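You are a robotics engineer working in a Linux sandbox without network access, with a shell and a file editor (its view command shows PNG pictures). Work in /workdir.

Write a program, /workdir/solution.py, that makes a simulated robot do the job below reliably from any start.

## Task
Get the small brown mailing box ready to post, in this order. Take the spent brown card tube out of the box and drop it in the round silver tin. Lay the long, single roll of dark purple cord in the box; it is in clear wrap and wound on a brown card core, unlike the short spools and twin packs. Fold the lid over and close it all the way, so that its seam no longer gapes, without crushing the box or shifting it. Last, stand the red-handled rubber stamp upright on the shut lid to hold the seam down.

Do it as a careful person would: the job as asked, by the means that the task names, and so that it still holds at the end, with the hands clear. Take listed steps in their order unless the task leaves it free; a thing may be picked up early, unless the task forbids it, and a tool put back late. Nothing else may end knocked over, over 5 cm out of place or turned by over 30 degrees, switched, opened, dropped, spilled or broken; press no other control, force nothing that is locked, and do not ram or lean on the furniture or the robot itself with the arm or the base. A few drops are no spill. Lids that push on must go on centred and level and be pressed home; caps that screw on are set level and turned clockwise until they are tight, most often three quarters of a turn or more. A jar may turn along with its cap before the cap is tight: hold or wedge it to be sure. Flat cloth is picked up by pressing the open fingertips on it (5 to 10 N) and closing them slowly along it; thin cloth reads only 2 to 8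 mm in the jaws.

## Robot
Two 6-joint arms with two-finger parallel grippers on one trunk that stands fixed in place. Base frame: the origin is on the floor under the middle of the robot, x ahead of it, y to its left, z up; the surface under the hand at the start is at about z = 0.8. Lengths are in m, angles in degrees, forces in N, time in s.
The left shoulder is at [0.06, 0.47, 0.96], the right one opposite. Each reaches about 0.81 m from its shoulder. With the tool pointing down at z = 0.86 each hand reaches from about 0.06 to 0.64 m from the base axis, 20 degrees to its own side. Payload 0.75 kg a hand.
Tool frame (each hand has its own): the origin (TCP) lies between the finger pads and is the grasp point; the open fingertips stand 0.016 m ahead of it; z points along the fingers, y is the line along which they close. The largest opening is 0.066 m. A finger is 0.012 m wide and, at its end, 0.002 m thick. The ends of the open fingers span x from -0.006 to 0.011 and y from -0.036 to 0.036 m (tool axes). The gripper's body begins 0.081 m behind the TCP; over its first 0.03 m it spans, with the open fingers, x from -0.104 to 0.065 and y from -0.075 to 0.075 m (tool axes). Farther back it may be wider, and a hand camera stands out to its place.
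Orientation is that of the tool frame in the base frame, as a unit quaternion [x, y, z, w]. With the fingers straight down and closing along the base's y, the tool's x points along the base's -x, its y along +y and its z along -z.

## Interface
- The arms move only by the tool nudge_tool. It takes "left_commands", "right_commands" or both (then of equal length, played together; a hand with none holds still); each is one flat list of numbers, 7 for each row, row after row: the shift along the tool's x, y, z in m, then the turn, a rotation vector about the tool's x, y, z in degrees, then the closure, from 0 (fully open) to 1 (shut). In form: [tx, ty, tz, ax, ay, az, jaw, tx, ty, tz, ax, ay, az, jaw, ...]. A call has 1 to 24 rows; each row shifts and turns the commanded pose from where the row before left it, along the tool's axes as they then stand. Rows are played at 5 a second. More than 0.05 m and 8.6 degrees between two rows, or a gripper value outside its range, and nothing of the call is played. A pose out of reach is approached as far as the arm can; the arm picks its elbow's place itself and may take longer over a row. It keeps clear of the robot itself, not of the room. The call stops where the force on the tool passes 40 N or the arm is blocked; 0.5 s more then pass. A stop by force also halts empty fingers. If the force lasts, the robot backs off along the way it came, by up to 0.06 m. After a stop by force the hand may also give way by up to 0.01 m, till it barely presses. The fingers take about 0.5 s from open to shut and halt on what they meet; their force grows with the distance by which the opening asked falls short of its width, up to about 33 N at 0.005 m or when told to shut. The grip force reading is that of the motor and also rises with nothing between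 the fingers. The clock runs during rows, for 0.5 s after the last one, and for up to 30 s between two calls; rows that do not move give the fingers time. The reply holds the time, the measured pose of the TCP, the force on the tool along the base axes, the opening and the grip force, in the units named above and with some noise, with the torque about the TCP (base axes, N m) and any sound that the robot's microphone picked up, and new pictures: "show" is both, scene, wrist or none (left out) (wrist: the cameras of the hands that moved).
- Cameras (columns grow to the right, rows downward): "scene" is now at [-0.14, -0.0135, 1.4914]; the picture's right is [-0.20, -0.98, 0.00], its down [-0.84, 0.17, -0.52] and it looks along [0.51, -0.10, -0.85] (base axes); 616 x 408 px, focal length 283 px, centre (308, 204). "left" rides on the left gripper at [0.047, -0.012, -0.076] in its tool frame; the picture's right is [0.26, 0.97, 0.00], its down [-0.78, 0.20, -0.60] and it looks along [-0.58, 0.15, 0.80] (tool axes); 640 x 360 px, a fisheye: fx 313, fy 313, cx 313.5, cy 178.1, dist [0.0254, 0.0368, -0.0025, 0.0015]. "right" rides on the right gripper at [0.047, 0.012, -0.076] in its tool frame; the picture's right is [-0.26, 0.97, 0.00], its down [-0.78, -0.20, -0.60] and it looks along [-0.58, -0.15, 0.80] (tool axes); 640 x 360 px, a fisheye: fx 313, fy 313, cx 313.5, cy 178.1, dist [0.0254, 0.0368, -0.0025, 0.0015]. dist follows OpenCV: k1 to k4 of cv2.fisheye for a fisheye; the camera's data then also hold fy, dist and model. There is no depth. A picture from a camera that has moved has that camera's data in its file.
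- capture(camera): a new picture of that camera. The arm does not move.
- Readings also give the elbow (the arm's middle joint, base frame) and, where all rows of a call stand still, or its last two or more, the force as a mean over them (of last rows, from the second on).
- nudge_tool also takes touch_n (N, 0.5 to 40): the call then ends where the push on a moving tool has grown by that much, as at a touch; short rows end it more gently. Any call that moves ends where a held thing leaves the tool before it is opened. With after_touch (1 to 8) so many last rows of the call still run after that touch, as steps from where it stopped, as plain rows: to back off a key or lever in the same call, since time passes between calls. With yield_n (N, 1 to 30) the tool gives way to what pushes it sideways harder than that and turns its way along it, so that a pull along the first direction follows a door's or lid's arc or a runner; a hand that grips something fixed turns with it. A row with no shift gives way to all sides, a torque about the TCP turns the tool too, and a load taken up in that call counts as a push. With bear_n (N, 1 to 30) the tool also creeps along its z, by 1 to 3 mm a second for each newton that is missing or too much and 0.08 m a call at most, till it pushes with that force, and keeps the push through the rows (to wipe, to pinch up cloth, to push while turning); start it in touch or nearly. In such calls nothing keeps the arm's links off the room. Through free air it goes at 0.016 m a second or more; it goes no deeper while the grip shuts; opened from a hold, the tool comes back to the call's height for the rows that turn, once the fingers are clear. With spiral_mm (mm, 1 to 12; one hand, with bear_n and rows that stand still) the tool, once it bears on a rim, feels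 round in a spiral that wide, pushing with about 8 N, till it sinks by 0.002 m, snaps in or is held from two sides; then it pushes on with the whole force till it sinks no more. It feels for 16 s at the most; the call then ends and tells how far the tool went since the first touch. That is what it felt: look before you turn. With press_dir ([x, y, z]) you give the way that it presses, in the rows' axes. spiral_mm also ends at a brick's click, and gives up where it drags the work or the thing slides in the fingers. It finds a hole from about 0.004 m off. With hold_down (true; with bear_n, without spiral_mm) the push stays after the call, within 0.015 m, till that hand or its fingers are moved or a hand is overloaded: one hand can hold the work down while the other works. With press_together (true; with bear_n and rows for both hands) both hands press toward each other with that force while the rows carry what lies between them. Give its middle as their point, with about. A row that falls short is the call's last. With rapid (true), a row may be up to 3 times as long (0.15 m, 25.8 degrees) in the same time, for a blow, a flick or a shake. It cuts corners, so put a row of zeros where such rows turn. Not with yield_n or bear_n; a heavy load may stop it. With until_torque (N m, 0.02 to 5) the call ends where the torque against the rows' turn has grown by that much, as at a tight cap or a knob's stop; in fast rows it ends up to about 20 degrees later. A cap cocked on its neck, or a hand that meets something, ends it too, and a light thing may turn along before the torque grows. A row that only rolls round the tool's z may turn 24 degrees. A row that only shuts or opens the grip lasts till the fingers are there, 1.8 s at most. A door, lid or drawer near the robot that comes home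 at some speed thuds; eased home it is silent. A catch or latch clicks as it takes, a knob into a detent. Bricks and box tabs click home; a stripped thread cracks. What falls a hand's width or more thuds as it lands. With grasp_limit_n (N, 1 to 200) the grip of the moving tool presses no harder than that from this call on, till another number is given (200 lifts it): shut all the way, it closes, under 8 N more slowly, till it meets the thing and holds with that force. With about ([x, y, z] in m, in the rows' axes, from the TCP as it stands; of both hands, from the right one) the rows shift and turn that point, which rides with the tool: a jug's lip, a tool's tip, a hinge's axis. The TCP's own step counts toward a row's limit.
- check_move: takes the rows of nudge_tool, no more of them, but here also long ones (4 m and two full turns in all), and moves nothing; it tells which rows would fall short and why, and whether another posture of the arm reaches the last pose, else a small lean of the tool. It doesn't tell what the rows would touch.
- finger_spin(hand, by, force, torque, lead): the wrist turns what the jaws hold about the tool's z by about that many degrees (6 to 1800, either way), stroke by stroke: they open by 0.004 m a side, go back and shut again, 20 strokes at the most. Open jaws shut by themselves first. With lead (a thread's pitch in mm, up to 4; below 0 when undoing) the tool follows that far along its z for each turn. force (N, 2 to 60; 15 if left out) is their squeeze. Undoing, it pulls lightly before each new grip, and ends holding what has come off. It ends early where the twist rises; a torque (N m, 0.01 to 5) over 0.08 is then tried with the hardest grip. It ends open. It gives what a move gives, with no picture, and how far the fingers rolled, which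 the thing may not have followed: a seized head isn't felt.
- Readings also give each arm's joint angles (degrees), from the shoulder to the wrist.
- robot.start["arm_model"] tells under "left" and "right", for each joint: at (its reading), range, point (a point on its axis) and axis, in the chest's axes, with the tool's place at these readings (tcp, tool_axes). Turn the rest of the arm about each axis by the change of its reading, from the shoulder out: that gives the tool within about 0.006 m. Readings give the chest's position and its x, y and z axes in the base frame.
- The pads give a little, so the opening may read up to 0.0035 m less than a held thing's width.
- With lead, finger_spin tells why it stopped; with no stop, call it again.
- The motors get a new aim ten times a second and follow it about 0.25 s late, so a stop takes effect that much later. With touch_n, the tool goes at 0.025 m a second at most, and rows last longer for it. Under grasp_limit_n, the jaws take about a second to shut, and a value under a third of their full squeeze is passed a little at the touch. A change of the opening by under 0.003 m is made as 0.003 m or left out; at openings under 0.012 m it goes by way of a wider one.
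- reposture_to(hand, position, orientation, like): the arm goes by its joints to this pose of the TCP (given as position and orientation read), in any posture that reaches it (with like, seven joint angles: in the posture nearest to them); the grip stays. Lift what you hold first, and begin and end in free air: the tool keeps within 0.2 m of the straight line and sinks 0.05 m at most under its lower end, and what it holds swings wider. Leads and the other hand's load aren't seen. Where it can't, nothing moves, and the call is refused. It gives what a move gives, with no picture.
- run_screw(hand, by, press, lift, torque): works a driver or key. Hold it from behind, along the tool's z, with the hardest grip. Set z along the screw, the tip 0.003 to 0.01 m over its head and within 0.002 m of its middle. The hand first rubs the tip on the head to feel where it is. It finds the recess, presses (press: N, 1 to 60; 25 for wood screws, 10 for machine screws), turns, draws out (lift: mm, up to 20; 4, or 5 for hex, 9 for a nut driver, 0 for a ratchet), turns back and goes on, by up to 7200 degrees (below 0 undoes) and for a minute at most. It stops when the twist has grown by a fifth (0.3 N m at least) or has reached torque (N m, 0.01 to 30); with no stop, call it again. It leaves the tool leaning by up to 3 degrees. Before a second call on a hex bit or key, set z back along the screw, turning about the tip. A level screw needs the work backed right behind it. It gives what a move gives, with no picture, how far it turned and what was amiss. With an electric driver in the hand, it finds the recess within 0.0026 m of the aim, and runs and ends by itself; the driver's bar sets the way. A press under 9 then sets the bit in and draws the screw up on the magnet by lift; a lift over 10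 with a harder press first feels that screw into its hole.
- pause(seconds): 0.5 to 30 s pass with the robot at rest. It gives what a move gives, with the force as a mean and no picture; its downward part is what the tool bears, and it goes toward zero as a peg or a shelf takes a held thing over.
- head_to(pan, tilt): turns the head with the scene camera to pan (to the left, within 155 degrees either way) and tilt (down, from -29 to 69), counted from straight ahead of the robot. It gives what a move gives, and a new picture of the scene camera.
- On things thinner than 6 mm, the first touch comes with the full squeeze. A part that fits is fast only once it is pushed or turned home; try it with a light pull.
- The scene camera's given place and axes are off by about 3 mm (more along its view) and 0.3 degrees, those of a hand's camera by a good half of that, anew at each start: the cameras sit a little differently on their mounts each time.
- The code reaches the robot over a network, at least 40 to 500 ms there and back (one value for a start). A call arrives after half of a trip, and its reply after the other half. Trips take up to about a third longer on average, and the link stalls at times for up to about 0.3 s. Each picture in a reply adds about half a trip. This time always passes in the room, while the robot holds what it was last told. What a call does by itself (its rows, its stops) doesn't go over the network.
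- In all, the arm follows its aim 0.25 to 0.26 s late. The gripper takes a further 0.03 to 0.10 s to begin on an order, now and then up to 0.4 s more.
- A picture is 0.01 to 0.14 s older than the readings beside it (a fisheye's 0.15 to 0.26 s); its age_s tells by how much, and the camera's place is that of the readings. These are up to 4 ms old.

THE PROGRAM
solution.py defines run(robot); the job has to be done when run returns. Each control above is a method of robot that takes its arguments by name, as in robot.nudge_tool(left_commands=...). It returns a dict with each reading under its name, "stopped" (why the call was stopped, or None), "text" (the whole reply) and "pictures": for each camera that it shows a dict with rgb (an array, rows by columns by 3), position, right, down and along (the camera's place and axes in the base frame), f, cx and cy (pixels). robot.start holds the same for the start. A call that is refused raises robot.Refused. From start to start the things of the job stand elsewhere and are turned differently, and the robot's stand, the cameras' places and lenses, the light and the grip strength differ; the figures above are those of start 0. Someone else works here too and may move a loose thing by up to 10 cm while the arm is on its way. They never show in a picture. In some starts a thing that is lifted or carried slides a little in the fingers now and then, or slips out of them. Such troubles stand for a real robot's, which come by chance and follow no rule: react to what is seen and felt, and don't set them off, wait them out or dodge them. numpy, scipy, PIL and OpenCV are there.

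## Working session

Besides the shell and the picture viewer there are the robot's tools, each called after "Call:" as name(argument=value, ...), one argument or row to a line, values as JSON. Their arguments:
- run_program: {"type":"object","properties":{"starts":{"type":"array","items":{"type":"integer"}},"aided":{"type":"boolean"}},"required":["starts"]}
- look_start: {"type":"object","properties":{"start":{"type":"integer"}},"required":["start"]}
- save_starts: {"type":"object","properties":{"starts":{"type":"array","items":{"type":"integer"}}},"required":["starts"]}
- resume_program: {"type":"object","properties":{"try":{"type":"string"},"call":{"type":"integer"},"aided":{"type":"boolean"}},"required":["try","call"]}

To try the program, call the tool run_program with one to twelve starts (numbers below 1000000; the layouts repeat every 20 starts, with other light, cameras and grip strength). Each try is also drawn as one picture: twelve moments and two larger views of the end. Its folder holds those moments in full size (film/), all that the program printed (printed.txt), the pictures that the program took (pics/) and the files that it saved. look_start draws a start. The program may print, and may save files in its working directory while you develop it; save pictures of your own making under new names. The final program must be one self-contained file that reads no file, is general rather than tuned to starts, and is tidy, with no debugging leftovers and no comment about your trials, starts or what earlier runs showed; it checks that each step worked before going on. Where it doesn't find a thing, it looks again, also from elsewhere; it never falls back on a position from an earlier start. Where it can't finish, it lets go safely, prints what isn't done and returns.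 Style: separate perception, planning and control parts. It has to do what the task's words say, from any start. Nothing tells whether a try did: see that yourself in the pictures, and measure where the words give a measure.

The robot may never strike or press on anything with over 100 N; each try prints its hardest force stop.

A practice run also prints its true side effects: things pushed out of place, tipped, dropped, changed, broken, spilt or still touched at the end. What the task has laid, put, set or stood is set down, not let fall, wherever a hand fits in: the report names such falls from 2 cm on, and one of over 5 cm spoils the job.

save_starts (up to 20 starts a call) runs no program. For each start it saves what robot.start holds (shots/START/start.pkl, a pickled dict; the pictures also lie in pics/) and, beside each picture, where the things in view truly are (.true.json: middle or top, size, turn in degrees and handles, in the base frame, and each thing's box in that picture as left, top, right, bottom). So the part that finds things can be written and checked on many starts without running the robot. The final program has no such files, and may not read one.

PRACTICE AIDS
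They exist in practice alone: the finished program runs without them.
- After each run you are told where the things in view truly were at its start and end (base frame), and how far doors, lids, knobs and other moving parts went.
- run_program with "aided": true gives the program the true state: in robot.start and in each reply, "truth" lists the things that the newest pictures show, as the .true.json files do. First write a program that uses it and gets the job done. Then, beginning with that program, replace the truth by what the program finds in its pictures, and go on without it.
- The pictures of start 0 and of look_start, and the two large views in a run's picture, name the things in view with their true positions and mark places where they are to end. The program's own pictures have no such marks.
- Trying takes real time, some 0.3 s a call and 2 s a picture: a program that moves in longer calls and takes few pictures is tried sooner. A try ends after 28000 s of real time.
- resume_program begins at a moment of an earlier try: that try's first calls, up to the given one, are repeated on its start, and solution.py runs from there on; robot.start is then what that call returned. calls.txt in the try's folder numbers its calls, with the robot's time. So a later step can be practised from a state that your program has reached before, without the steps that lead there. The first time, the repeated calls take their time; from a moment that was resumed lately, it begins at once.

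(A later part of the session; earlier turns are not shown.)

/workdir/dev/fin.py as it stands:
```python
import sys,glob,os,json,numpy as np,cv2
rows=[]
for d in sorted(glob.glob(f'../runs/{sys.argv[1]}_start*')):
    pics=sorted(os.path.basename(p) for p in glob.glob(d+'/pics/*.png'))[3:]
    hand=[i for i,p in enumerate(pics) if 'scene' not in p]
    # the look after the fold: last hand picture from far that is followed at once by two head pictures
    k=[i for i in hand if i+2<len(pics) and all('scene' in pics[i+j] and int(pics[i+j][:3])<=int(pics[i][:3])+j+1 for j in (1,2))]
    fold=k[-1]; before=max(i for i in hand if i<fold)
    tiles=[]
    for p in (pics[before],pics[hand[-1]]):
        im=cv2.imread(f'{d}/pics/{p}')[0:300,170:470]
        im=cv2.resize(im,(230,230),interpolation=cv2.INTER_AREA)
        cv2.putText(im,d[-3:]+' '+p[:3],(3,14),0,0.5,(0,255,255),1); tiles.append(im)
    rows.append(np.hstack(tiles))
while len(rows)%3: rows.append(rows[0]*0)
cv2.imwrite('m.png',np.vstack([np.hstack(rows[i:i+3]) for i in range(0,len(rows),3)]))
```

View /workdir/dev/m.png

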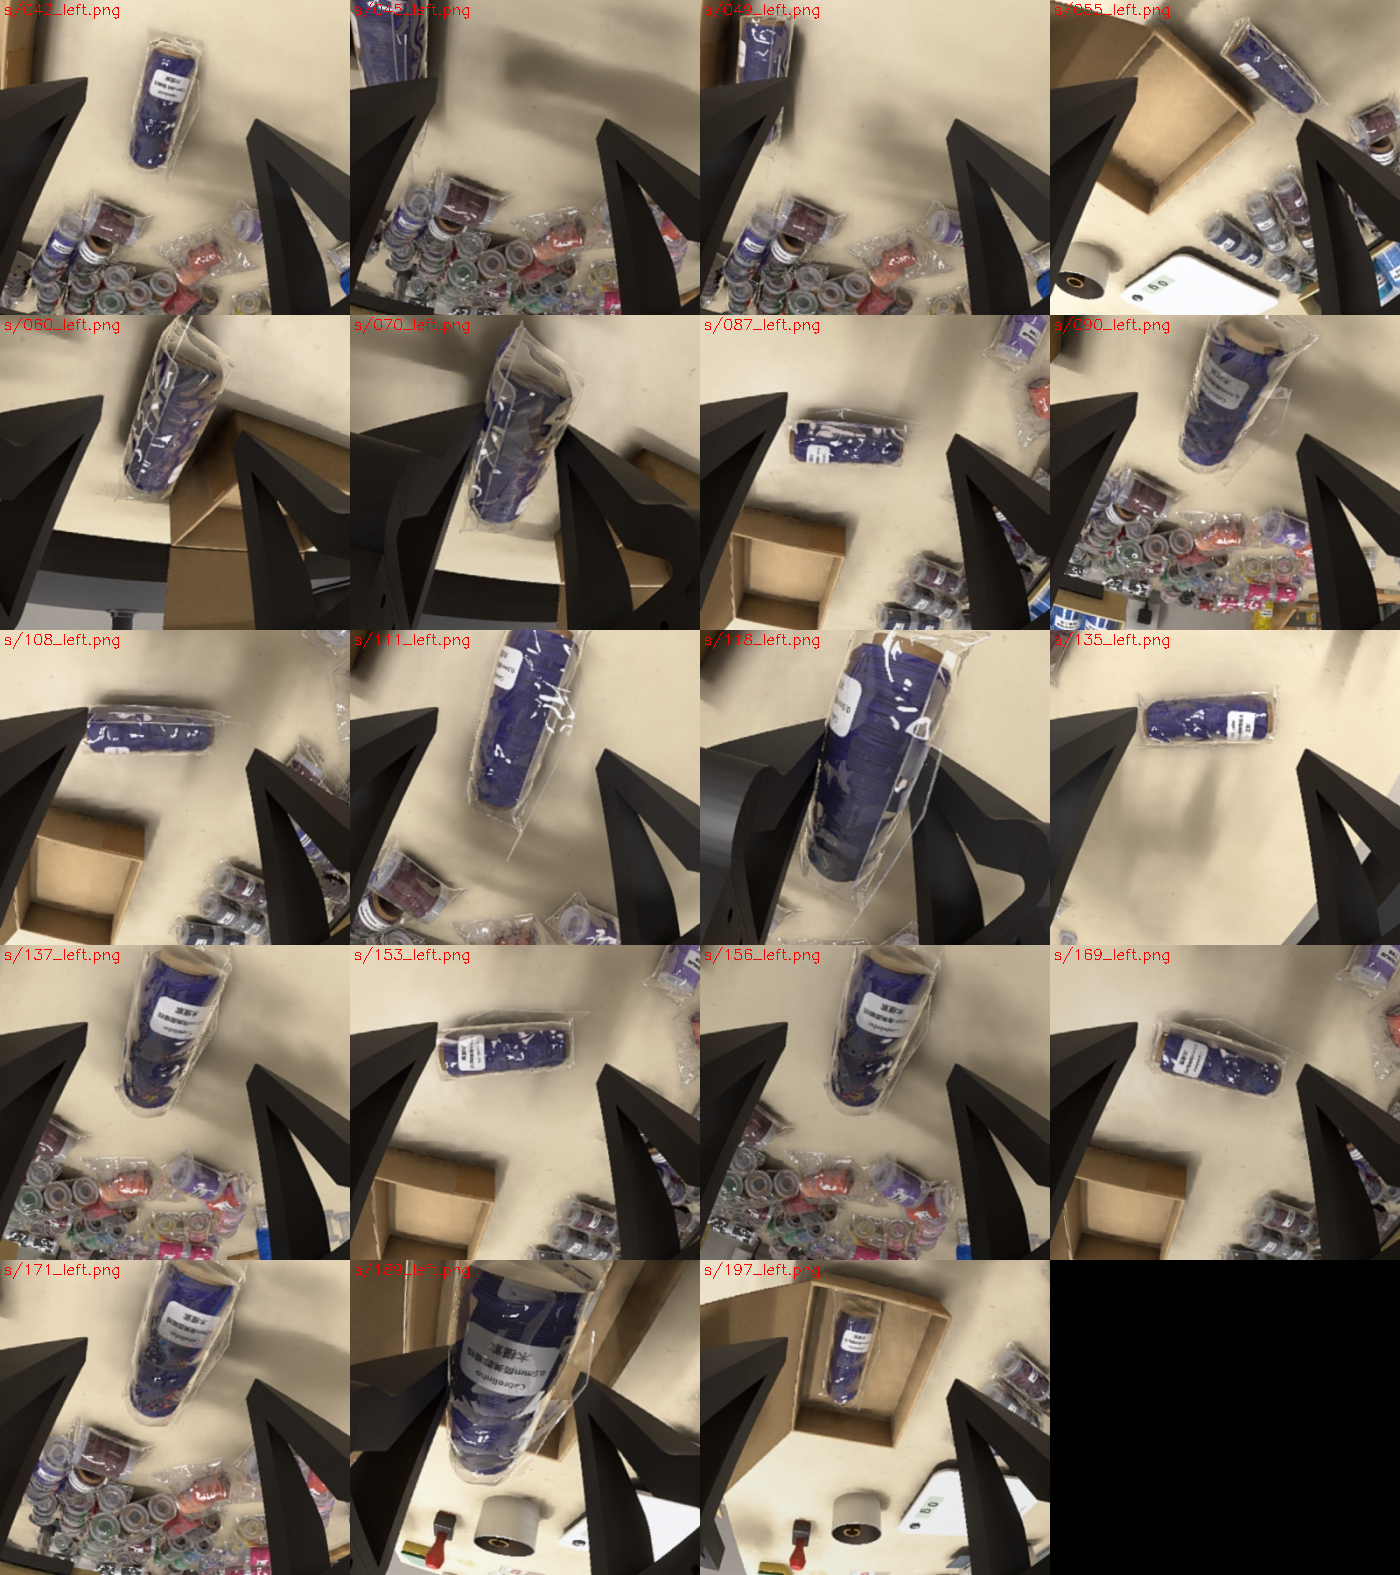

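Call:
run_program(
  starts=[348,349,350,351,352,353,354,355,356,357,358,359],
)

```text
start 348: the program ran to its end; ended at 252 s after 96 calls; force stops 0; side effects: none; picture: runs/072_start348/film.png
truly, at the start (base frame, m): spent card core middle [0.39, 0.1, 0.825], turned -90.0 degrees; scrap tin top [0.444, -0.169, 0.804], turned 177.0 degrees; wrapped purple cone middle [0.444, 0.276, 0.815], turned -90.0 degrees; mailing box top [0.39, 0.1, 0.804], turned 90.0 degrees; mailing box lid middle [0.318, 0.1, 0.901], turned to 110.0 degrees (shut 0.0, open 115.0); rubber stamp middle [0.266, -0.222, 0.839], turned 49.0 degrees; mailing box top top [0.314, 0.1, 0.905], turned 90.0 degrees; kraft mailing box middle [0.39, 0.1, 0.821], turned 90.0 degrees; scrap tin middle [0.444, -0.169, 0.825], turned 177.0 degrees; jade blue cord spool middle [0.603, 0.159, 0.922], turned -90.0 degrees; whale-fall blue cord spool middle [0.603, 0.189, 0.922], turned -90.0 degrees; prussian blue cord spool middle [0.603, 0.218, 0.922], turned -90.0 degrees; iceland blue cord spool middle [0.603, 0.248, 0.922], turned -90.0 degrees; kraft sample tray middle [0.62, 0.18, 0.944], turned -90.0 degrees; moonlight blue cord spool middle [0.632, 0.188, 0.956], turned -90.0 degrees; wave blue cord spool middle [0.632, 0.218, 0.956], turned -90.0 degrees
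truly, at the end (base frame, m): spent card core middle [0.451, -0.165, 0.826], turned -158.0 degrees; mailing box top [0.391, 0.099, 0.804], turned 90.0 degrees; mailing box lid middle [0.4, 0.099, 0.842], turned to -0.0 degrees (shut 0.0, open 115.0); rubber stamp middle [0.41, 0.108, 0.883], turned 169.0 degrees; mailing box top top [0.406, 0.099, 0.844], turned 90.0 degrees; sponge middle [0.32, -0.5, 0.816]; spray bottle trigger middle [0.388, -0.707, 1.025], turned to -0.0 degrees (shut 0.0, open 20.0); spray bottle middle [0.42, -0.725, 0.935], turned -30.0 degrees; wrapped lilac spool middle [0.527, 0.391, 0.814], turned 174.0 degrees; wrapped coral spool middle [0.538, 0.436, 0.814], turned 72.0 degrees; red cord sample sachet middle [0.55, -0.465, 0.801], turned -86.0 degrees; green cord sample sachet middle [0.54, -0.545, 0.801], turned -96.0 degrees; wrapped ivory spool middle [0.554, 0.543, 0.814], turned 46.0 degrees; scrap tin middle [0.444, -0.169, 0.825], turned 177.0 degrees; blossom twin pack middle [0.585, 0.489, 0.814], turned -52.0 degrees; empty bobbin middle [0.535, 0.645, 0.822], turned 110.0 degrees
truly, parts that move: mailing box lid turns from 0 (shut) to 115 (open) degrees: 110 at the start, -0 to 110.1 on the way, -0 at the end; bench scale tare button slides from 0 (shut) to 2 (open) mm: -0 at the start, -0 to -0 on the way, -0 at the end; spray bottle trigger turns from 0 (shut) to 20 (open) degrees: -0 at the start, -0 to -0 on the way, -0 at the end
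The box is ready to post.

start 349: the program ran to its end; ended at 234 s after 92 calls; force stops 0; side effects: none; picture: runs/072_start349/film.png
truly, at the start (base frame, m): spent card core middle [0.39, 0.1, 0.825], turned -90.0 degrees; scrap tin top [0.448, -0.101, 0.804], turned 16.0 degrees; wrapped purple cone middle [0.444, 0.276, 0.815], turned -90.0 degrees; mailing box top [0.39, 0.1, 0.804], turned 90.0 degrees; mailing box lid middle [0.318, 0.1, 0.901], turned to 110.0 degrees (shut 0.0, open 115.0); rubber stamp middle [0.288, -0.133, 0.839], turned 130.0 degrees; mailing box top top [0.314, 0.1, 0.905], turned 90.0 degrees; scrap tin middle [0.448, -0.101, 0.825], turned 16.0 degrees; kraft mailing box middle [0.39, 0.1, 0.821], turned 90.0 degrees; whale-fall blue cord spool middle [0.603, 0.189, 0.922], turned -90.0 degrees; jade blue cord spool middle [0.603, 0.159, 0.922], turned -90.0 degrees; prussian blue cord spool middle [0.603, 0.218, 0.922], turned -90.0 degrees; iceland blue cord spool middle [0.603, 0.248, 0.922], turned -90.0 degrees; moonlight blue cord spool middle [0.632, 0.188, 0.956], turned -90.0 degrees; kraft sample tray middle [0.62, 0.18, 0.944], turned -90.0 degrees; wave blue cord spool middle [0.632, 0.218, 0.956], turned -90.0 degrees
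truly, at the end (base frame, m): spent card core middle [0.453, -0.094, 0.826], turned -158.0 degrees; scrap tin top [0.448, -0.101, 0.804], turned 16.0 degrees; mailing box top [0.391, 0.099, 0.804], turned 90.0 degrees; mailing box lid middle [0.4, 0.099, 0.842], turned to -0.0 degrees (shut 0.0, open 115.0); rubber stamp middle [0.407, 0.099, 0.883], turned 160.0 degrees; mailing box top top [0.406, 0.099, 0.844], turned 90.0 degrees; sponge middle [0.32, -0.5, 0.816]; spray bottle trigger middle [0.388, -0.707, 1.025], turned to -0.0 degrees (shut 0.0, open 20.0); spray bottle middle [0.42, -0.725, 0.935], turned -30.0 degrees; wrapped lilac spool middle [0.527, 0.391, 0.814], turned 174.0 degrees; wrapped coral spool middle [0.538, 0.436, 0.814], turned 72.0 degrees; red cord sample sachet middle [0.55, -0.465, 0.801], turned -86.0 degrees; green cord sample sachet middle [0.54, -0.545, 0.801], turned -96.0 degrees; wrapped ivory spool middle [0.554, 0.543, 0.814], turned 46.0 degrees; blossom twin pack middle [0.585, 0.489, 0.814], turned -52.0 degrees; yellow cord sample sachet middle [0.55, -0.625, 0.801], turned -81.0 degrees
truly, parts that move: mailing box lid turns from 0 (shut) to 115 (open) degrees: 110 at the start, -0 to 110.1 on the way, -0 at the end; bench scale tare button slides from 0 (shut) to 2 (open) mm: -0 at the start, -0 to -0 on the way, -0 at the end; spray bottle trigger turns from 0 (shut) to 20 (open) degrees: -0 at the start, -0 to -0 on the way, -0 at the end
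The box is ready to post.

start 350: the program ran to its end; ended at 347 s after 151 calls; force stops 0; side effects: none; picture: runs/072_start350/film.png
truly, at the start (base frame, m): spent card core middle [0.39, 0.1, 0.825], turned -90.0 degrees; scrap tin top [0.442, -0.182, 0.804], turned 84.0 degrees; wrapped purple cone middle [0.444, 0.276, 0.815], turned -90.0 degrees; mailing box top [0.39, 0.1, 0.804], turned 90.0 degrees; mailing box lid middle [0.318, 0.1, 0.901], turned to 110.0 degrees (shut 0.0, open 115.0); rubber stamp middle [0.381, -0.069, 0.839], turned 18.0 degrees; mailing box top top [0.314, 0.1, 0.905], turned 90.0 degrees; iceland blue cord spool middle [0.603, 0.248, 0.922], turned -90.0 degrees; prussian blue cord spool middle [0.603, 0.218, 0.922], turned -90.0 degrees; kraft mailing box middle [0.39, 0.1, 0.821], turned 90.0 degrees; whale-fall blue cord spool middle [0.603, 0.189, 0.922], turned -90.0 degrees; scrap tin middle [0.442, -0.182, 0.825], turned 84.0 degrees; sea blue cord spool middle [0.632, 0.247, 0.956], turned -90.0 degrees; jade blue cord spool middle [0.603, 0.159, 0.922], turned -90.0 degrees; wave blue cord spool middle [0.632, 0.218, 0.956], turned -90.0 degrees; moonlight blue cord spool middle [0.632, 0.188, 0.956], turned -90.0 degrees
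truly, at the end (base frame, m): spent card core middle [0.448, -0.176, 0.826], turned -144.0 degrees; mailing box top [0.385, 0.106, 0.804], turned 89.0 degrees; mailing box lid middle [0.394, 0.106, 0.842], turned to -0.0 degrees (shut 0.0, open 115.0); rubber stamp middle [0.405, 0.103, 0.883], turned 33.0 degrees; mailing box top top [0.4, 0.106, 0.844], turned 89.0 degrees; sponge middle [0.32, -0.5, 0.816]; spray bottle trigger middle [0.388, -0.707, 1.025], turned to -0.0 degrees (shut 0.0, open 20.0); spray bottle middle [0.42, -0.725, 0.935], turned -30.0 degrees; wrapped lilac spool middle [0.527, 0.391, 0.814], turned 174.0 degrees; wrapped coral spool middle [0.538, 0.436, 0.814], turned 72.0 degrees; red cord sample sachet middle [0.55, -0.465, 0.801], turned -86.0 degrees; green cord sample sachet middle [0.54, -0.545, 0.801], turned -96.0 degrees; scrap tin middle [0.442, -0.182, 0.825], turned 84.0 degrees; wrapped ivory spool middle [0.554, 0.543, 0.814], turned 46.0 degrees; empty bobbin middle [0.535, 0.645, 0.822], turned 110.0 degrees; yellow cord sample sachet middle [0.55, -0.625, 0.801], turned -81.0 degrees
truly, parts that move: mailing box lid turns from 0 (shut) to 115 (open) degrees: 110 at the start, -0 to 110.7 on the way, -0 at the end; bench scale tare button slides from 0 (shut) to 2 (open) mm: -0 at the start, -0 to -0 on the way, -0 at the end; spray bottle trigger turns from 0 (shut) to 20 (open) degrees: -0 at the start, -0 to -0 on the way, -0 at the end; print button slides from 0 (shut) to 2 (open) mm: -0 at the start, -0 to -0 on the way, -0 at the end
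The box is ready to post.

start 351: the program ran to its end; ended at 333 s after 132 calls; force stops 0; side effects: none; picture: runs/072_start351/film.png
truly, at the start (base frame, m): scrap tin top [0.374, -0.141, 0.804], turned 151.0 degrees; wrapped purple cone middle [0.444, 0.176, 0.815], turned -90.0 degrees; mailing box lid middle [0.318, 0.0, 0.901], turned to 110.0 degrees (shut 0.0, open 115.0); rubber stamp middle [0.259, -0.251, 0.839], turned -40.0 degrees; mailing box top top [0.314, 0.0, 0.905], turned 90.0 degrees; scrap tin middle [0.374, -0.141, 0.825], turned 151.0 degrees; kraft mailing box middle [0.39, 0.0, 0.821], turned 90.0 degrees; whale-fall blue cord spool middle [0.603, 0.089, 0.922], turned -90.0 degrees; prussian blue cord spool middle [0.603, 0.118, 0.922], turned -90.0 degrees; jade blue cord spool middle [0.603, 0.059, 0.922], turned -90.0 degrees; iceland blue cord spool middle [0.603, 0.148, 0.922], turned -90.0 degrees; kraft sample tray middle [0.62, 0.08, 0.944], turned -90.0 degrees; moonlight blue cord spool middle [0.632, 0.088, 0.956], turned -90.0 degrees; wave blue cord spool middle [0.632, 0.118, 0.956], turned -90.0 degrees; wrapped dusky rose spool middle [0.549, 0.158, 0.815], turned -17.0 degrees; sea blue cord spool middle [0.632, 0.147, 0.956], turned -90.0 degrees
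truly, at the end (base frame, m): spent card core middle [0.376, -0.145, 0.825], turned -94.0 degrees; scrap tin top [0.374, -0.141, 0.804], turned 151.0 degrees; wrapped purple cone middle [0.4, 0.003, 0.818], turned -179.0 degrees; mailing box top [0.391, 0.002, 0.804], turned 90.0 degrees; mailing box lid middle [0.4, 0.002, 0.842], turned to -0.0 degrees (shut 0.0, open 115.0); rubber stamp middle [0.409, 0.001, 0.883], turned -23.0 degrees; mailing box top top [0.406, 0.002, 0.844], turned 90.0 degrees; sponge middle [0.32, -0.6, 0.816]; empty bobbin middle [0.535, 0.545, 0.822], turned 110.0 degrees; empty bobbin middle [0.525, 0.59, 0.822], turned 70.0 degrees; wrapped ivory spool middle [0.554, 0.444, 0.814], turned 46.0 degrees; wrapped coral spool middle [0.538, 0.336, 0.814], turned 72.0 degrees; scrap tin middle [0.374, -0.141, 0.825], turned 151.0 degrees; wrapped lilac spool middle [0.527, 0.292, 0.814], turned 174.0 degrees; red cord sample sachet middle [0.55, -0.565, 0.801], turned -86.0 degrees; blue cord cone middle [0.605, 0.5, 0.862], turned -90.0 degrees
truly, parts that move: mailing box lid turns from 0 (shut) to 115 (open) degrees: 110 at the start, -0 to 110.3 on the way, -0 at the end; bench scale tare button slides from 0 (shut) to 2 (open) mm: -0 at the start, -0 to -0 on the way, -0 at the end; spray bottle trigger turns from 0 (shut) to 20 (open) degrees: -0 at the start, -0 to -0 on the way, -0 at the end
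The box is ready to post.

start 352: the program ran to its end; ended at 259 s after 113 calls; force stops 0; side effects: none; picture: runs/072_start352/film.png
truly, at the start (base frame, m): spent card core middle [0.39, 0.0, 0.825], turned -90.0 degrees; scrap tin top [0.463, -0.249, 0.804], turned 11.0 degrees; wrapped purple cone middle [0.444, 0.176, 0.815], turned -90.0 degrees; mailing box top [0.39, 0.0, 0.804], turned 90.0 degrees; mailing box lid middle [0.318, 0.0, 0.901], turned to 110.0 degrees (shut 0.0, open 115.0); rubber stamp middle [0.344, -0.172, 0.839], turned 25.0 degrees; mailing box top top [0.314, 0.0, 0.905], turned 90.0 degrees; kraft mailing box middle [0.39, 0.0, 0.821], turned 90.0 degrees; scrap tin middle [0.463, -0.249, 0.825], turned 11.0 degrees; bench scale tare button middle [0.544, -0.255, 0.819], slid to -0.0 (shut 0.0, open 0.002); prussian blue cord spool middle [0.603, 0.118, 0.922], turned -90.0 degrees; whale-fall blue cord spool middle [0.603, 0.089, 0.922], turned -90.0 degrees; iceland blue cord spool middle [0.603, 0.148, 0.922], turned -90.0 degrees; jade blue cord spool middle [0.603, 0.059, 0.922], turned -90.0 degrees; navy twin pack middle [0.562, -0.06, 0.814], turned -93.0 degrees; wrapped dusky rose spool middle [0.549, 0.158, 0.815], turned -17.0 degrees
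truly, at the end (base frame, m): spent card core middle [0.456, -0.253, 0.825], turned -180.0 degrees; scrap tin top [0.464, -0.247, 0.804], turned 14.0 degrees; wrapped purple cone middle [0.379, -0.001, 0.818], turned -178.0 degrees; mailing box top [0.393, -0.001, 0.804], turned 90.0 degrees; mailing box lid middle [0.402, 0.0, 0.842], turned to -0.0 degrees (shut 0.0, open 115.0); rubber stamp middle [0.416, 0.005, 0.883], turned 39.0 degrees; mailing box top top [0.408, 0.0, 0.844], turned 90.0 degrees; sponge middle [0.32, -0.6, 0.816]; spray bottle trigger middle [0.388, -0.807, 1.025], turned to -0.0 degrees (shut 0.0, open 20.0); scrap tin middle [0.464, -0.247, 0.825], turned 14.0 degrees; empty bobbin middle [0.525, 0.59, 0.822], turned 70.0 degrees; wrapped ivory spool middle [0.554, 0.444, 0.814], turned 46.0 degrees; wrapped coral spool middle [0.538, 0.336, 0.814], turned 72.0 degrees; wrapped lilac spool middle [0.527, 0.292, 0.814], turned 174.0 degrees; red cord sample sachet middle [0.55, -0.565, 0.801], turned -86.0 degrees; blue cord cone middle [0.605, 0.5, 0.862], turned -90.0 degrees
truly, parts that move: mailing box lid turns from 0 (shut) to 115 (open) degrees: 110 at the start, -0 to 110.1 on the way, -0 at the end; bench scale tare button slides from 0 (shut) to 2 (open) mm: -0 at the start, -0 to -0 on the way, -0 at the end; spray bottle trigger turns from 0 (shut) to 20 (open) degrees: -0 at the start, -0 to -0 on the way, -0 at the end
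The box is ready to post.

start 353: the program ran to its end; ended at 232 s after 93 calls; force stops 0; side effects: none; picture: runs/072_start353/film.png
truly, at the start (base frame, m): spent card core middle [0.39, 0.0, 0.825], turned -90.0 degrees; scrap tin top [0.463, -0.257, 0.804], turned 7.0 degrees; wrapped purple cone middle [0.444, 0.176, 0.815], turned -90.0 degrees; mailing box top [0.39, 0.0, 0.804], turned 90.0 degrees; mailing box lid middle [0.318, 0.0, 0.901], turned to 110.0 degrees (shut 0.0, open 115.0); rubber stamp middle [0.343, -0.354, 0.839], turned -114.0 degrees; mailing box top top [0.314, 0.0, 0.905], turned 90.0 degrees; kraft mailing box middle [0.39, 0.0, 0.821], turned 90.0 degrees; scrap tin middle [0.463, -0.257, 0.825], turned 7.0 degrees; bench scale tare button middle [0.544, -0.255, 0.819], slid to -0.0 (shut 0.0, open 0.002); whale-fall blue cord spool middle [0.603, 0.089, 0.922], turned -90.0 degrees; prussian blue cord spool middle [0.603, 0.118, 0.922], turned -90.0 degrees; jade blue cord spool middle [0.603, 0.059, 0.922], turned -90.0 degrees; iceland blue cord spool middle [0.603, 0.148, 0.922], turned -90.0 degrees; kraft sample tray middle [0.62, 0.08, 0.944], turned -90.0 degrees; moonlight blue cord spool middle [0.632, 0.088, 0.956], turned -90.0 degrees
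truly, at the end (base frame, m): spent card core middle [0.457, -0.255, 0.825], turned -179.0 degrees; scrap tin top [0.463, -0.254, 0.804], turned 8.0 degrees; wrapped purple cone middle [0.387, -0.001, 0.821], turned -178.0 degrees; mailing box top [0.394, 0.001, 0.804], turned 90.0 degrees; mailing box lid middle [0.404, 0.001, 0.842], turned to -0.0 degrees (shut 0.0, open 115.0); rubber stamp middle [0.414, 0.004, 0.883], turned -69.0 degrees; mailing box top top [0.409, 0.001, 0.844], turned 90.0 degrees; sponge middle [0.32, -0.6, 0.816]; scrap tin middle [0.463, -0.254, 0.825], turned 8.0 degrees; wrapped ivory spool middle [0.554, 0.444, 0.814], turned 46.0 degrees; wrapped coral spool middle [0.538, 0.336, 0.814], turned 72.0 degrees; wrapped lilac spool middle [0.527, 0.292, 0.814], turned 174.0 degrees; red cord sample sachet middle [0.55, -0.565, 0.801], turned -86.0 degrees; blue cord cone middle [0.605, 0.5, 0.862], turned -90.0 degrees; blossom twin pack middle [0.585, 0.389, 0.814], turned -52.0 degrees; green cord sample sachet middle [0.54, -0.645, 0.801], turned -96.0 degrees
truly, parts that move: mailing box lid turns from 0 (shut) to 115 (open) degrees: 110 at the start, -0 to 112.3 on the way, -0 at the end; bench scale tare button slides from 0 (shut) to 2 (open) mm: -0 at the start, -0 to -0 on the way, -0 at the end; spray bottle trigger turns from 0 (shut) to 20 (open) degrees: -0 at the start, -0 to -0 on the way, -0 at the end
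The box is ready to post.

start 354: the program ran to its end; ended at 521 s after 259 calls; force stops 1, the hardest at 40 N; side effects: none; picture: runs/072_start354/film.png
truly, at the start (base frame, m): spent card core middle [0.39, 0.0, 0.825], turned -90.0 degrees; scrap tin top [0.395, -0.237, 0.804], turned 3.0 degrees; wrapped purple cone middle [0.444, 0.176, 0.815], turned -90.0 degrees; mailing box top [0.39, 0.0, 0.804], turned 90.0 degrees; mailing box lid middle [0.318, 0.0, 0.901], turned to 110.0 degrees (shut 0.0, open 115.0); rubber stamp middle [0.451, -0.36, 0.839], turned 31.0 degrees; mailing box top top [0.314, 0.0, 0.905], turned 90.0 degrees; scrap tin middle [0.395, -0.237, 0.825], turned 3.0 degrees; kraft mailing box middle [0.39, 0.0, 0.821], turned 90.0 degrees; bench scale tare button middle [0.544, -0.255, 0.819], slid to -0.0 (shut 0.0, open 0.002); jade blue cord spool middle [0.603, 0.059, 0.922], turned -90.0 degrees; navy twin pack middle [0.562, -0.06, 0.814], turned -93.0 degrees; whale-fall blue cord spool middle [0.603, 0.089, 0.922], turned -90.0 degrees; prussian blue cord spool middle [0.603, 0.118, 0.922], turned -90.0 degrees; iceland blue cord spool middle [0.603, 0.148, 0.922], turned -90.0 degrees; kraft sample tray middle [0.62, 0.08, 0.944], turned -90.0 degrees
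truly, at the end (base frame, m): spent card core middle [0.388, -0.24, 0.825], turned -178.0 degrees; scrap tin top [0.395, -0.237, 0.804], turned 3.0 degrees; wrapped purple cone middle [0.39, 0.004, 0.816], turned -1.0 degrees; mailing box top [0.391, 0.013, 0.804], turned 91.0 degrees; mailing box lid middle [0.4, 0.013, 0.842], turned to -0.0 degrees (shut 0.0, open 115.0); rubber stamp middle [0.409, 0.012, 0.883], turned 77.0 degrees; mailing box top top [0.406, 0.013, 0.844], turned 91.0 degrees; sponge middle [0.32, -0.6, 0.816]; scrap tin middle [0.395, -0.237, 0.825], turned 3.0 degrees; spray bottle trigger middle [0.388, -0.807, 1.025], turned to -0.0 degrees (shut 0.0, open 20.0); empty bobbin middle [0.535, 0.545, 0.822], turned 110.0 degrees; empty bobbin middle [0.525, 0.59, 0.822], turned 70.0 degrees; wrapped ivory spool middle [0.554, 0.443, 0.814], turned 46.0 degrees; wrapped coral spool middle [0.538, 0.336, 0.814], turned 72.0 degrees; wrapped lilac spool middle [0.527, 0.291, 0.814], turned 174.0 degrees; red cord sample sachet middle [0.55, -0.565, 0.801], turned -86.0 degrees
truly, parts that move: mailing box lid turns from 0 (shut) to 115 (open) degrees: 110 at the start, -0 to 115 on the way, -0 at the end; bench scale tare button slides from 0 (shut) to 2 (open) mm: -0 at the start, -0 to -0 on the way, -0 at the end; spray bottle trigger turns from 0 (shut) to 20 (open) degrees: -0 at the start, -0 to -0 on the way, -0 at the end; print button slides from 0 (shut) to 2 (open) mm: -0 at the start, -0 to -0 on the way, -0 at the end; printer power switch turns from -12 (shut) to 12 (open) degrees: -12 at the start, -12 to -12 on the way, -12 at the end
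The box is ready to post.

start 355: the program ran to its end; ended at 276 s after 103 calls; force stops 0; side effects: none; picture: runs/072_start355/film.png
truly, at the start (base frame, m): spent card core middle [0.39, 0.05, 0.825], turned -90.0 degrees; scrap tin top [0.296, -0.128, 0.804], turned -77.0 degrees; wrapped purple cone middle [0.444, 0.226, 0.815], turned -90.0 degrees; mailing box top [0.39, 0.05, 0.804], turned 90.0 degrees; mailing box lid middle [0.318, 0.05, 0.901], turned to 110.0 degrees (shut 0.0, open 115.0); rubber stamp middle [0.394, -0.27, 0.839], turned 16.0 degrees; mailing box top top [0.314, 0.05, 0.905], turned 90.0 degrees; scrap tin middle [0.296, -0.128, 0.825], turned -77.0 degrees; kraft mailing box middle [0.39, 0.05, 0.821], turned 90.0 degrees; prussian blue cord spool middle [0.603, 0.168, 0.922], turned -90.0 degrees; iceland blue cord spool middle [0.603, 0.198, 0.922], turned -90.0 degrees; whale-fall blue cord spool middle [0.603, 0.139, 0.922], turned -90.0 degrees; jade blue cord spool middle [0.603, 0.109, 0.922], turned -90.0 degrees; wave blue cord spool middle [0.632, 0.168, 0.956], turned -90.0 degrees; sea blue cord spool middle [0.632, 0.197, 0.956], turned -90.0 degrees; moonlight blue cord spool middle [0.632, 0.138, 0.956], turned -90.0 degrees
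truly, at the end (base frame, m): spent card core middle [0.295, -0.127, 0.825], turned -29.0 degrees; scrap tin top [0.296, -0.128, 0.804], turned -77.0 degrees; mailing box lid middle [0.399, 0.049, 0.842], turned to -0.0 degrees (shut 0.0, open 115.0); rubber stamp middle [0.411, 0.057, 0.883], turned 62.0 degrees; mailing box top top [0.405, 0.049, 0.844], turned 90.0 degrees; sponge middle [0.32, -0.55, 0.816]; spray bottle trigger middle [0.388, -0.757, 1.025], turned to -0.0 degrees (shut 0.0, open 20.0); scrap tin middle [0.296, -0.128, 0.825], turned -77.0 degrees; wrapped coral spool middle [0.538, 0.386, 0.814], turned 72.0 degrees; wrapped lilac spool middle [0.527, 0.341, 0.814], turned 174.0 degrees; red cord sample sachet middle [0.55, -0.515, 0.801], turned -86.0 degrees; wrapped ivory spool middle [0.554, 0.493, 0.814], turned 46.0 degrees; spray bottle middle [0.42, -0.775, 0.935], turned -30.0 degrees; green cord sample sachet middle [0.54, -0.595, 0.801], turned -96.0 degrees; empty bobbin middle [0.525, 0.64, 0.822], turned 70.0 degrees; blossom twin pack middle [0.585, 0.439, 0.814], turned -52.0 degrees
truly, parts that move: mailing box lid turns from 0 (shut) to 115 (open) degrees: 110 at the start, -0 to 110.2 on the way, -0 at the end; bench scale tare button slides from 0 (shut) to 2 (open) mm: -0 at the start, -0 to -0 on the way, -0 at the end; spray bottle trigger turns from 0 (shut) to 20 (open) degrees: -0 at the start, -0 to -0 on the way, -0 at the end; printer power switch turns from -12 (shut) to 12 (open) degrees: -12 at the start, -12 to -12 on the way, -12 at the end
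The box is ready to post.

start 356: the program ran to its end; ended at 251 s after 103 calls; force stops 0; side effects: none; picture: runs/072_start356/film.png
truly, at the start (base frame, m): spent card core middle [0.39, 0.0, 0.825], turned -90.0 degrees; scrap tin top [0.408, -0.288, 0.804], turned 116.0 degrees; wrapped purple cone middle [0.444, 0.176, 0.815], turned -90.0 degrees; mailing box top [0.39, 0.0, 0.804], turned 90.0 degrees; mailing box lid middle [0.318, 0.0, 0.901], turned to 110.0 degrees (shut 0.0, open 115.0); rubber stamp middle [0.329, -0.186, 0.839], turned -121.0 degrees; mailing box top top [0.314, 0.0, 0.905], turned 90.0 degrees; kraft mailing box middle [0.39, 0.0, 0.821], turned 90.0 degrees; scrap tin middle [0.408, -0.288, 0.825], turned 116.0 degrees; whale-fall blue cord spool middle [0.603, 0.089, 0.922], turned -90.0 degrees; prussian blue cord spool middle [0.603, 0.118, 0.922], turned -90.0 degrees; jade blue cord spool middle [0.603, 0.059, 0.922], turned -90.0 degrees; iceland blue cord spool middle [0.603, 0.148, 0.922], turned -90.0 degrees; bench scale tare button middle [0.544, -0.255, 0.819], slid to -0.0 (shut 0.0, open 0.002); kraft sample tray middle [0.62, 0.08, 0.944], turned -90.0 degrees; moonlight blue cord spool middle [0.632, 0.088, 0.956], turned -90.0 degrees
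truly, at the end (base frame, m): spent card core middle [0.415, -0.283, 0.826], turned -70.0 degrees; scrap tin top [0.408, -0.288, 0.804], turned 116.0 degrees; mailing box lid middle [0.4, -0.001, 0.842], turned to -0.0 degrees (shut 0.0, open 115.0); rubber stamp middle [0.404, -0.003, 0.883], turned -105.0 degrees; mailing box top top [0.406, -0.001, 0.844], turned 90.0 degrees; sponge middle [0.32, -0.6, 0.816]; scrap tin middle [0.408, -0.288, 0.825], turned 116.0 degrees; spray bottle trigger middle [0.388, -0.807, 1.025], turned to -0.0 degrees (shut 0.0, open 20.0); wrapped ivory spool middle [0.554, 0.444, 0.814], turned 46.0 degrees; wrapped coral spool middle [0.538, 0.336, 0.814], turned 72.0 degrees; wrapped lilac spool middle [0.527, 0.292, 0.814], turned 174.0 degrees; red cord sample sachet middle [0.55, -0.565, 0.801], turned -86.0 degrees; blue cord cone middle [0.605, 0.5, 0.862], turned -90.0 degrees; blossom twin pack middle [0.585, 0.389, 0.814], turned -52.0 degrees; green cord sample sachet middle [0.54, -0.645, 0.801], turned -96.0 degrees
truly, parts that move: mailing box lid turns from 0 (shut) to 115 (open) degrees: 110 at the start, -0 to 110.2 on the way, -0 at the end; bench scale tare button slides from 0 (shut) to 2 (open) mm: -0 at the start, -0 to -0 on the way, -0 at the end; spray bottle trigger turns from 0 (shut) to 20 (open) degrees: -0 at the start, -0 to -0 on the way, -0 at the end
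The box is ready to post.

start 357: the program ran to its end; ended at 275 s after 119 calls; force stops 0; side effects: none; picture: runs/072_start357/film.png
truly, at the start (base frame, m): spent card core middle [0.39, 0.05, 0.825], turned -90.0 degrees; scrap tin top [0.417, -0.159, 0.804], turned 1.0 degrees; wrapped purple cone middle [0.444, 0.226, 0.815], turned -90.0 degrees; mailing box lid middle [0.318, 0.05, 0.901], turned to 110.0 degrees (shut 0.0, open 115.0); rubber stamp middle [0.346, -0.078, 0.839], turned 81.0 degrees; mailing box top top [0.314, 0.05, 0.905], turned 90.0 degrees; kraft mailing box middle [0.39, 0.05, 0.821], turned 90.0 degrees; scrap tin middle [0.417, -0.159, 0.825], turned 1.0 degrees; jade blue cord spool middle [0.603, 0.109, 0.922], turned -90.0 degrees; whale-fall blue cord spool middle [0.603, 0.139, 0.922], turned -90.0 degrees; prussian blue cord spool middle [0.603, 0.168, 0.922], turned -90.0 degrees; iceland blue cord spool middle [0.603, 0.198, 0.922], turned -90.0 degrees; kraft sample tray middle [0.62, 0.13, 0.944], turned -90.0 degrees; moonlight blue cord spool middle [0.632, 0.138, 0.956], turned -90.0 degrees; bench scale tare button middle [0.544, -0.205, 0.819], slid to -0.0 (shut 0.0, open 0.002); wave blue cord spool middle [0.632, 0.168, 0.956], turned -90.0 degrees
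truly, at the end (base frame, m): spent card core middle [0.412, -0.163, 0.825], turned -139.0 degrees; mailing box top [0.39, 0.049, 0.804], turned 90.0 degrees; mailing box lid middle [0.4, 0.049, 0.842], turned to -0.0 degrees (shut 0.0, open 115.0); rubber stamp middle [0.412, 0.048, 0.883], turned 96.0 degrees; mailing box top top [0.405, 0.049, 0.844], turned 90.0 degrees; sponge middle [0.32, -0.55, 0.816]; spray bottle trigger middle [0.388, -0.757, 1.025], turned to -0.0 degrees (shut 0.0, open 20.0); wrapped coral spool middle [0.538, 0.386, 0.814], turned 72.0 degrees; wrapped lilac spool middle [0.527, 0.342, 0.814], turned 174.0 degrees; wrapped ivory spool middle [0.554, 0.494, 0.814], turned 46.0 degrees; red cord sample sachet middle [0.55, -0.515, 0.801], turned -86.0 degrees; spray bottle middle [0.42, -0.775, 0.935], turned -30.0 degrees; empty bobbin middle [0.525, 0.64, 0.822], turned 70.0 degrees; scrap tin middle [0.417, -0.159, 0.825], turned 1.0 degrees; green cord sample sachet middle [0.54, -0.595, 0.801], turned -96.0 degrees; blossom twin pack middle [0.585, 0.439, 0.814], turned -52.0 degrees
truly, parts that move: mailing box lid turns from 0 (shut) to 115 (open) degrees: 110 at the start, -0 to 110.1 on the way, -0 at the end; bench scale tare button slides from 0 (shut) to 2 (open) mm: -0 at the start, -0 to -0 on the way, -0 at the end; spray bottle trigger turns from 0 (shut) to 20 (open) degrees: -0 at the start, -0 to -0 on the way, -0 at the end
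The box is ready to post.

start 358: the program ran to its end; ended at 235 s after 98 calls; force stops 0; side effects: none; picture: runs/072_start358/film.png
truly, at the start (base frame, m): spent card core middle [0.39, 0.05, 0.825], turned -90.0 degrees; scrap tin top [0.421, -0.076, 0.804], turned 13.0 degrees; wrapped purple cone middle [0.444, 0.226, 0.815], turned -90.0 degrees; mailing box lid middle [0.318, 0.05, 0.901], turned to 110.0 degrees (shut 0.0, open 115.0); rubber stamp middle [0.38, -0.212, 0.839], turned 82.0 degrees; mailing box top top [0.314, 0.05, 0.905], turned 90.0 degrees; scrap tin middle [0.421, -0.076, 0.825], turned 13.0 degrees; kraft mailing box middle [0.39, 0.05, 0.821], turned 90.0 degrees; jade blue cord spool middle [0.603, 0.109, 0.922], turned -90.0 degrees; whale-fall blue cord spool middle [0.603, 0.139, 0.922], turned -90.0 degrees; bench scale tare button middle [0.544, -0.205, 0.819], slid to -0.0 (shut 0.0, open 0.002); prussian blue cord spool middle [0.603, 0.168, 0.922], turned -90.0 degrees; iceland blue cord spool middle [0.603, 0.198, 0.922], turned -90.0 degrees; moonlight blue cord spool middle [0.632, 0.138, 0.956], turned -90.0 degrees; kraft sample tray middle [0.62, 0.13, 0.944], turned -90.0 degrees; wave blue cord spool middle [0.632, 0.168, 0.956], turned -90.0 degrees
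truly, at the end (base frame, m): spent card core middle [0.418, -0.082, 0.825], turned -138.0 degrees; mailing box top [0.393, 0.049, 0.804], turned 90.0 degrees; mailing box lid middle [0.402, 0.049, 0.842], turned to -0.0 degrees (shut 0.0, open 115.0); rubber stamp middle [0.405, 0.054, 0.883], turned 84.0 degrees; mailing box top top [0.408, 0.049, 0.844], turned 90.0 degrees; sponge middle [0.32, -0.55, 0.816]; spray bottle trigger middle [0.388, -0.757, 1.025], turned to -0.0 degrees (shut 0.0, open 20.0); wrapped coral spool middle [0.538, 0.386, 0.814], turned 72.0 degrees; wrapped lilac spool middle [0.527, 0.341, 0.814], turned 174.0 degrees; wrapped ivory spool middle [0.554, 0.493, 0.814], turned 46.0 degrees; red cord sample sachet middle [0.55, -0.515, 0.801], turned -86.0 degrees; empty bobbin middle [0.535, 0.595, 0.822], turned 110.0 degrees; spray bottle middle [0.42, -0.775, 0.935], turned -30.0 degrees; empty bobbin middle [0.525, 0.64, 0.822], turned 70.0 degrees; green cord sample sachet middle [0.54, -0.595, 0.801], turned -96.0 degrees; blossom twin pack middle [0.585, 0.439, 0.814], turned -52.0 degrees
truly, parts that move: mailing box lid turns from 0 (shut) to 115 (open) degrees: 110 at the start, -0 to 111.1 on the way, -0 at the end; bench scale tare button slides from 0 (shut) to 2 (open) mm: -0 at the start, -0 to -0 on the way, -0 at the end; spray bottle trigger turns from 0 (shut) to 20 (open) degrees: -0 at the start, -0 to -0 on the way, -0 at the end
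The box is ready to post.

start 359: the program ran to its end; ended at 249 s after 99 calls; force stops 0; side effects: none; picture: runs/072_start359/film.png
truly, at the start (base frame, m): spent card core middle [0.39, 0.05, 0.825], turned -90.0 degrees; scrap tin top [0.319, -0.092, 0.804], turned 7.0 degrees; wrapped purple cone middle [0.444, 0.226, 0.815], turned -90.0 degrees; mailing box top [0.39, 0.05, 0.804], turned 90.0 degrees; mailing box lid middle [0.318, 0.05, 0.901], turned to 110.0 degrees (shut 0.0, open 115.0); rubber stamp middle [0.344, -0.358, 0.839], turned 59.0 degrees; mailing box top top [0.314, 0.05, 0.905], turned 90.0 degrees; scrap tin middle [0.319, -0.092, 0.825], turned 7.0 degrees; kraft mailing box middle [0.39, 0.05, 0.821], turned 90.0 degrees; prussian blue cord spool middle [0.603, 0.168, 0.922], turned -90.0 degrees; iceland blue cord spool middle [0.603, 0.198, 0.922], turned -90.0 degrees; whale-fall blue cord spool middle [0.603, 0.139, 0.922], turned -90.0 degrees; jade blue cord spool middle [0.603, 0.109, 0.922], turned -90.0 degrees; bench scale tare button middle [0.544, -0.205, 0.819], slid to -0.0 (shut 0.0, open 0.002); wave blue cord spool middle [0.632, 0.168, 0.956], turned -90.0 degrees; sea blue cord spool middle [0.632, 0.197, 0.956], turned -90.0 degrees
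truly, at the end (base frame, m): spent card core middle [0.315, -0.096, 0.825], turned -121.0 degrees; scrap tin top [0.319, -0.092, 0.804], turned 8.0 degrees; mailing box top [0.389, 0.05, 0.804], turned 90.0 degrees; mailing box lid middle [0.398, 0.05, 0.842], turned to -0.0 degrees (shut 0.0, open 115.0); rubber stamp middle [0.405, 0.054, 0.883], turned 71.0 degrees; mailing box top top [0.404, 0.05, 0.844], turned 90.0 degrees; sponge middle [0.32, -0.55, 0.816]; spray bottle trigger middle [0.388, -0.757, 1.025], turned to -0.0 degrees (shut 0.0, open 20.0); wrapped coral spool middle [0.538, 0.386, 0.814], turned 72.0 degrees; wrapped lilac spool middle [0.527, 0.342, 0.814], turned 174.0 degrees; red cord sample sachet middle [0.55, -0.515, 0.801], turned -86.0 degrees; spray bottle middle [0.42, -0.775, 0.935], turned -30.0 degrees; wrapped ivory spool middle [0.554, 0.494, 0.814], turned 46.0 degrees; green cord sample sachet middle [0.54, -0.595, 0.801], turned -96.0 degrees; empty bobbin middle [0.525, 0.64, 0.822], turned 70.0 degrees; blossom twin pack middle [0.585, 0.439, 0.814], turned -52.0 degrees
truly, parts that move: mailing box lid turns from 0 (shut) to 115 (open) degrees: 110 at the start, -0 to 110.1 on the way, -0 at the end; bench scale tare button slides from 0 (shut) to 2 (open) mm: -0 at the start, -0 to -0 on the way, -0 at the end; spray bottle trigger turns from 0 (shut) to 20 (open) degrees: -0 at the start, -0 to -0 on the way, -0 at the end
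The box is ready to post.
```

```bash
cd /workdir/dev; python3 fin.py 072; cp m.png m72.png; for s in 354 350 351; do ls ../runs/072_start$s/pics/*.png | xargs -n1 basename | sed 's/.png//' | tr '\n' ' '; echo; echo; done; ls ../runs/072_start354; grep -n -v "nudge_tool$" ../runs/072_start354/calls.txt | tr '\n' ';'
```

```text
000_left 000_right 000_scene 004_scene 007_right 008_scene 010_right 014_right 023_right 030_scene 031_scene 034_right 038_left 039_scene 042_left 045_left 068_left 074_right 093_right 105_scene 106_scene 108_right 112_right 130_scene 131_scene 134_right 137_scene 138_scene 139_scene 141_left 144_left 149_left 161_left 166_left 170_left 174_left 179_left 185_left 189_left 194_left 198_left 205_left 212_left 216_left 229_scene 230_scene 232_left 235_left 248_left 249_scene 257_left 269_right 270_scene 271_scene 273_right 275_right 284_right 292_right 

000_left 000_right 000_scene 004_scene 007_right 008_scene 010_right 014_right 023_right 029_scene 030_scene 033_right 037_left 038_scene 041_left 044_left 058_scene 059_scene 062_left 065_left 082_scene 083_scene 086_left 089_left 093_left 105_left 117_scene 118_scene 120_left 122_left 136_left 137_scene 144_left 155_left 156_scene 157_scene 159_left 161_left 168_left 176_left 

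000_left 000_right 000_scene 004_scene 008_right 009_scene 011_right 015_right 016_scene 017_scene 020_right 024_right 033_right 040_scene 041_scene 044_right 049_left 051_scene 053_left 056_left 066_scene 067_scene 070_left 073_left 083_scene 084_scene 087_left 090_left 108_left 109_scene 119_left 131_right 132_scene 133_scene 135_right 137_right 145_right 154_right 

calls.txt
film
film.png
pics
printed.txt
solution.py
3:3 8.2 s head_to;6:6 30.1 s head_to;24:24 72.3 s head_to;25:25 73.8 s head_to;32:32 89.5 s head_to;51:51 126.2 s pause;86:86 191.8 s head_to;87:87 193.3 s head_to;106:106 230.4 s pause;108:108 233.4 s head_to;109:109 234.9 s head_to;114:114 249.7 s head_to;115:115 253.7 s head_to;116:116 257.9 s head_to;137:137 309.6 s pause;199:199 382.8 s head_to;200:200 384.3 s head_to;218:218 416.9 s head_to;237:237 468.9 s head_to;238:238 471.4 s head_to;
```

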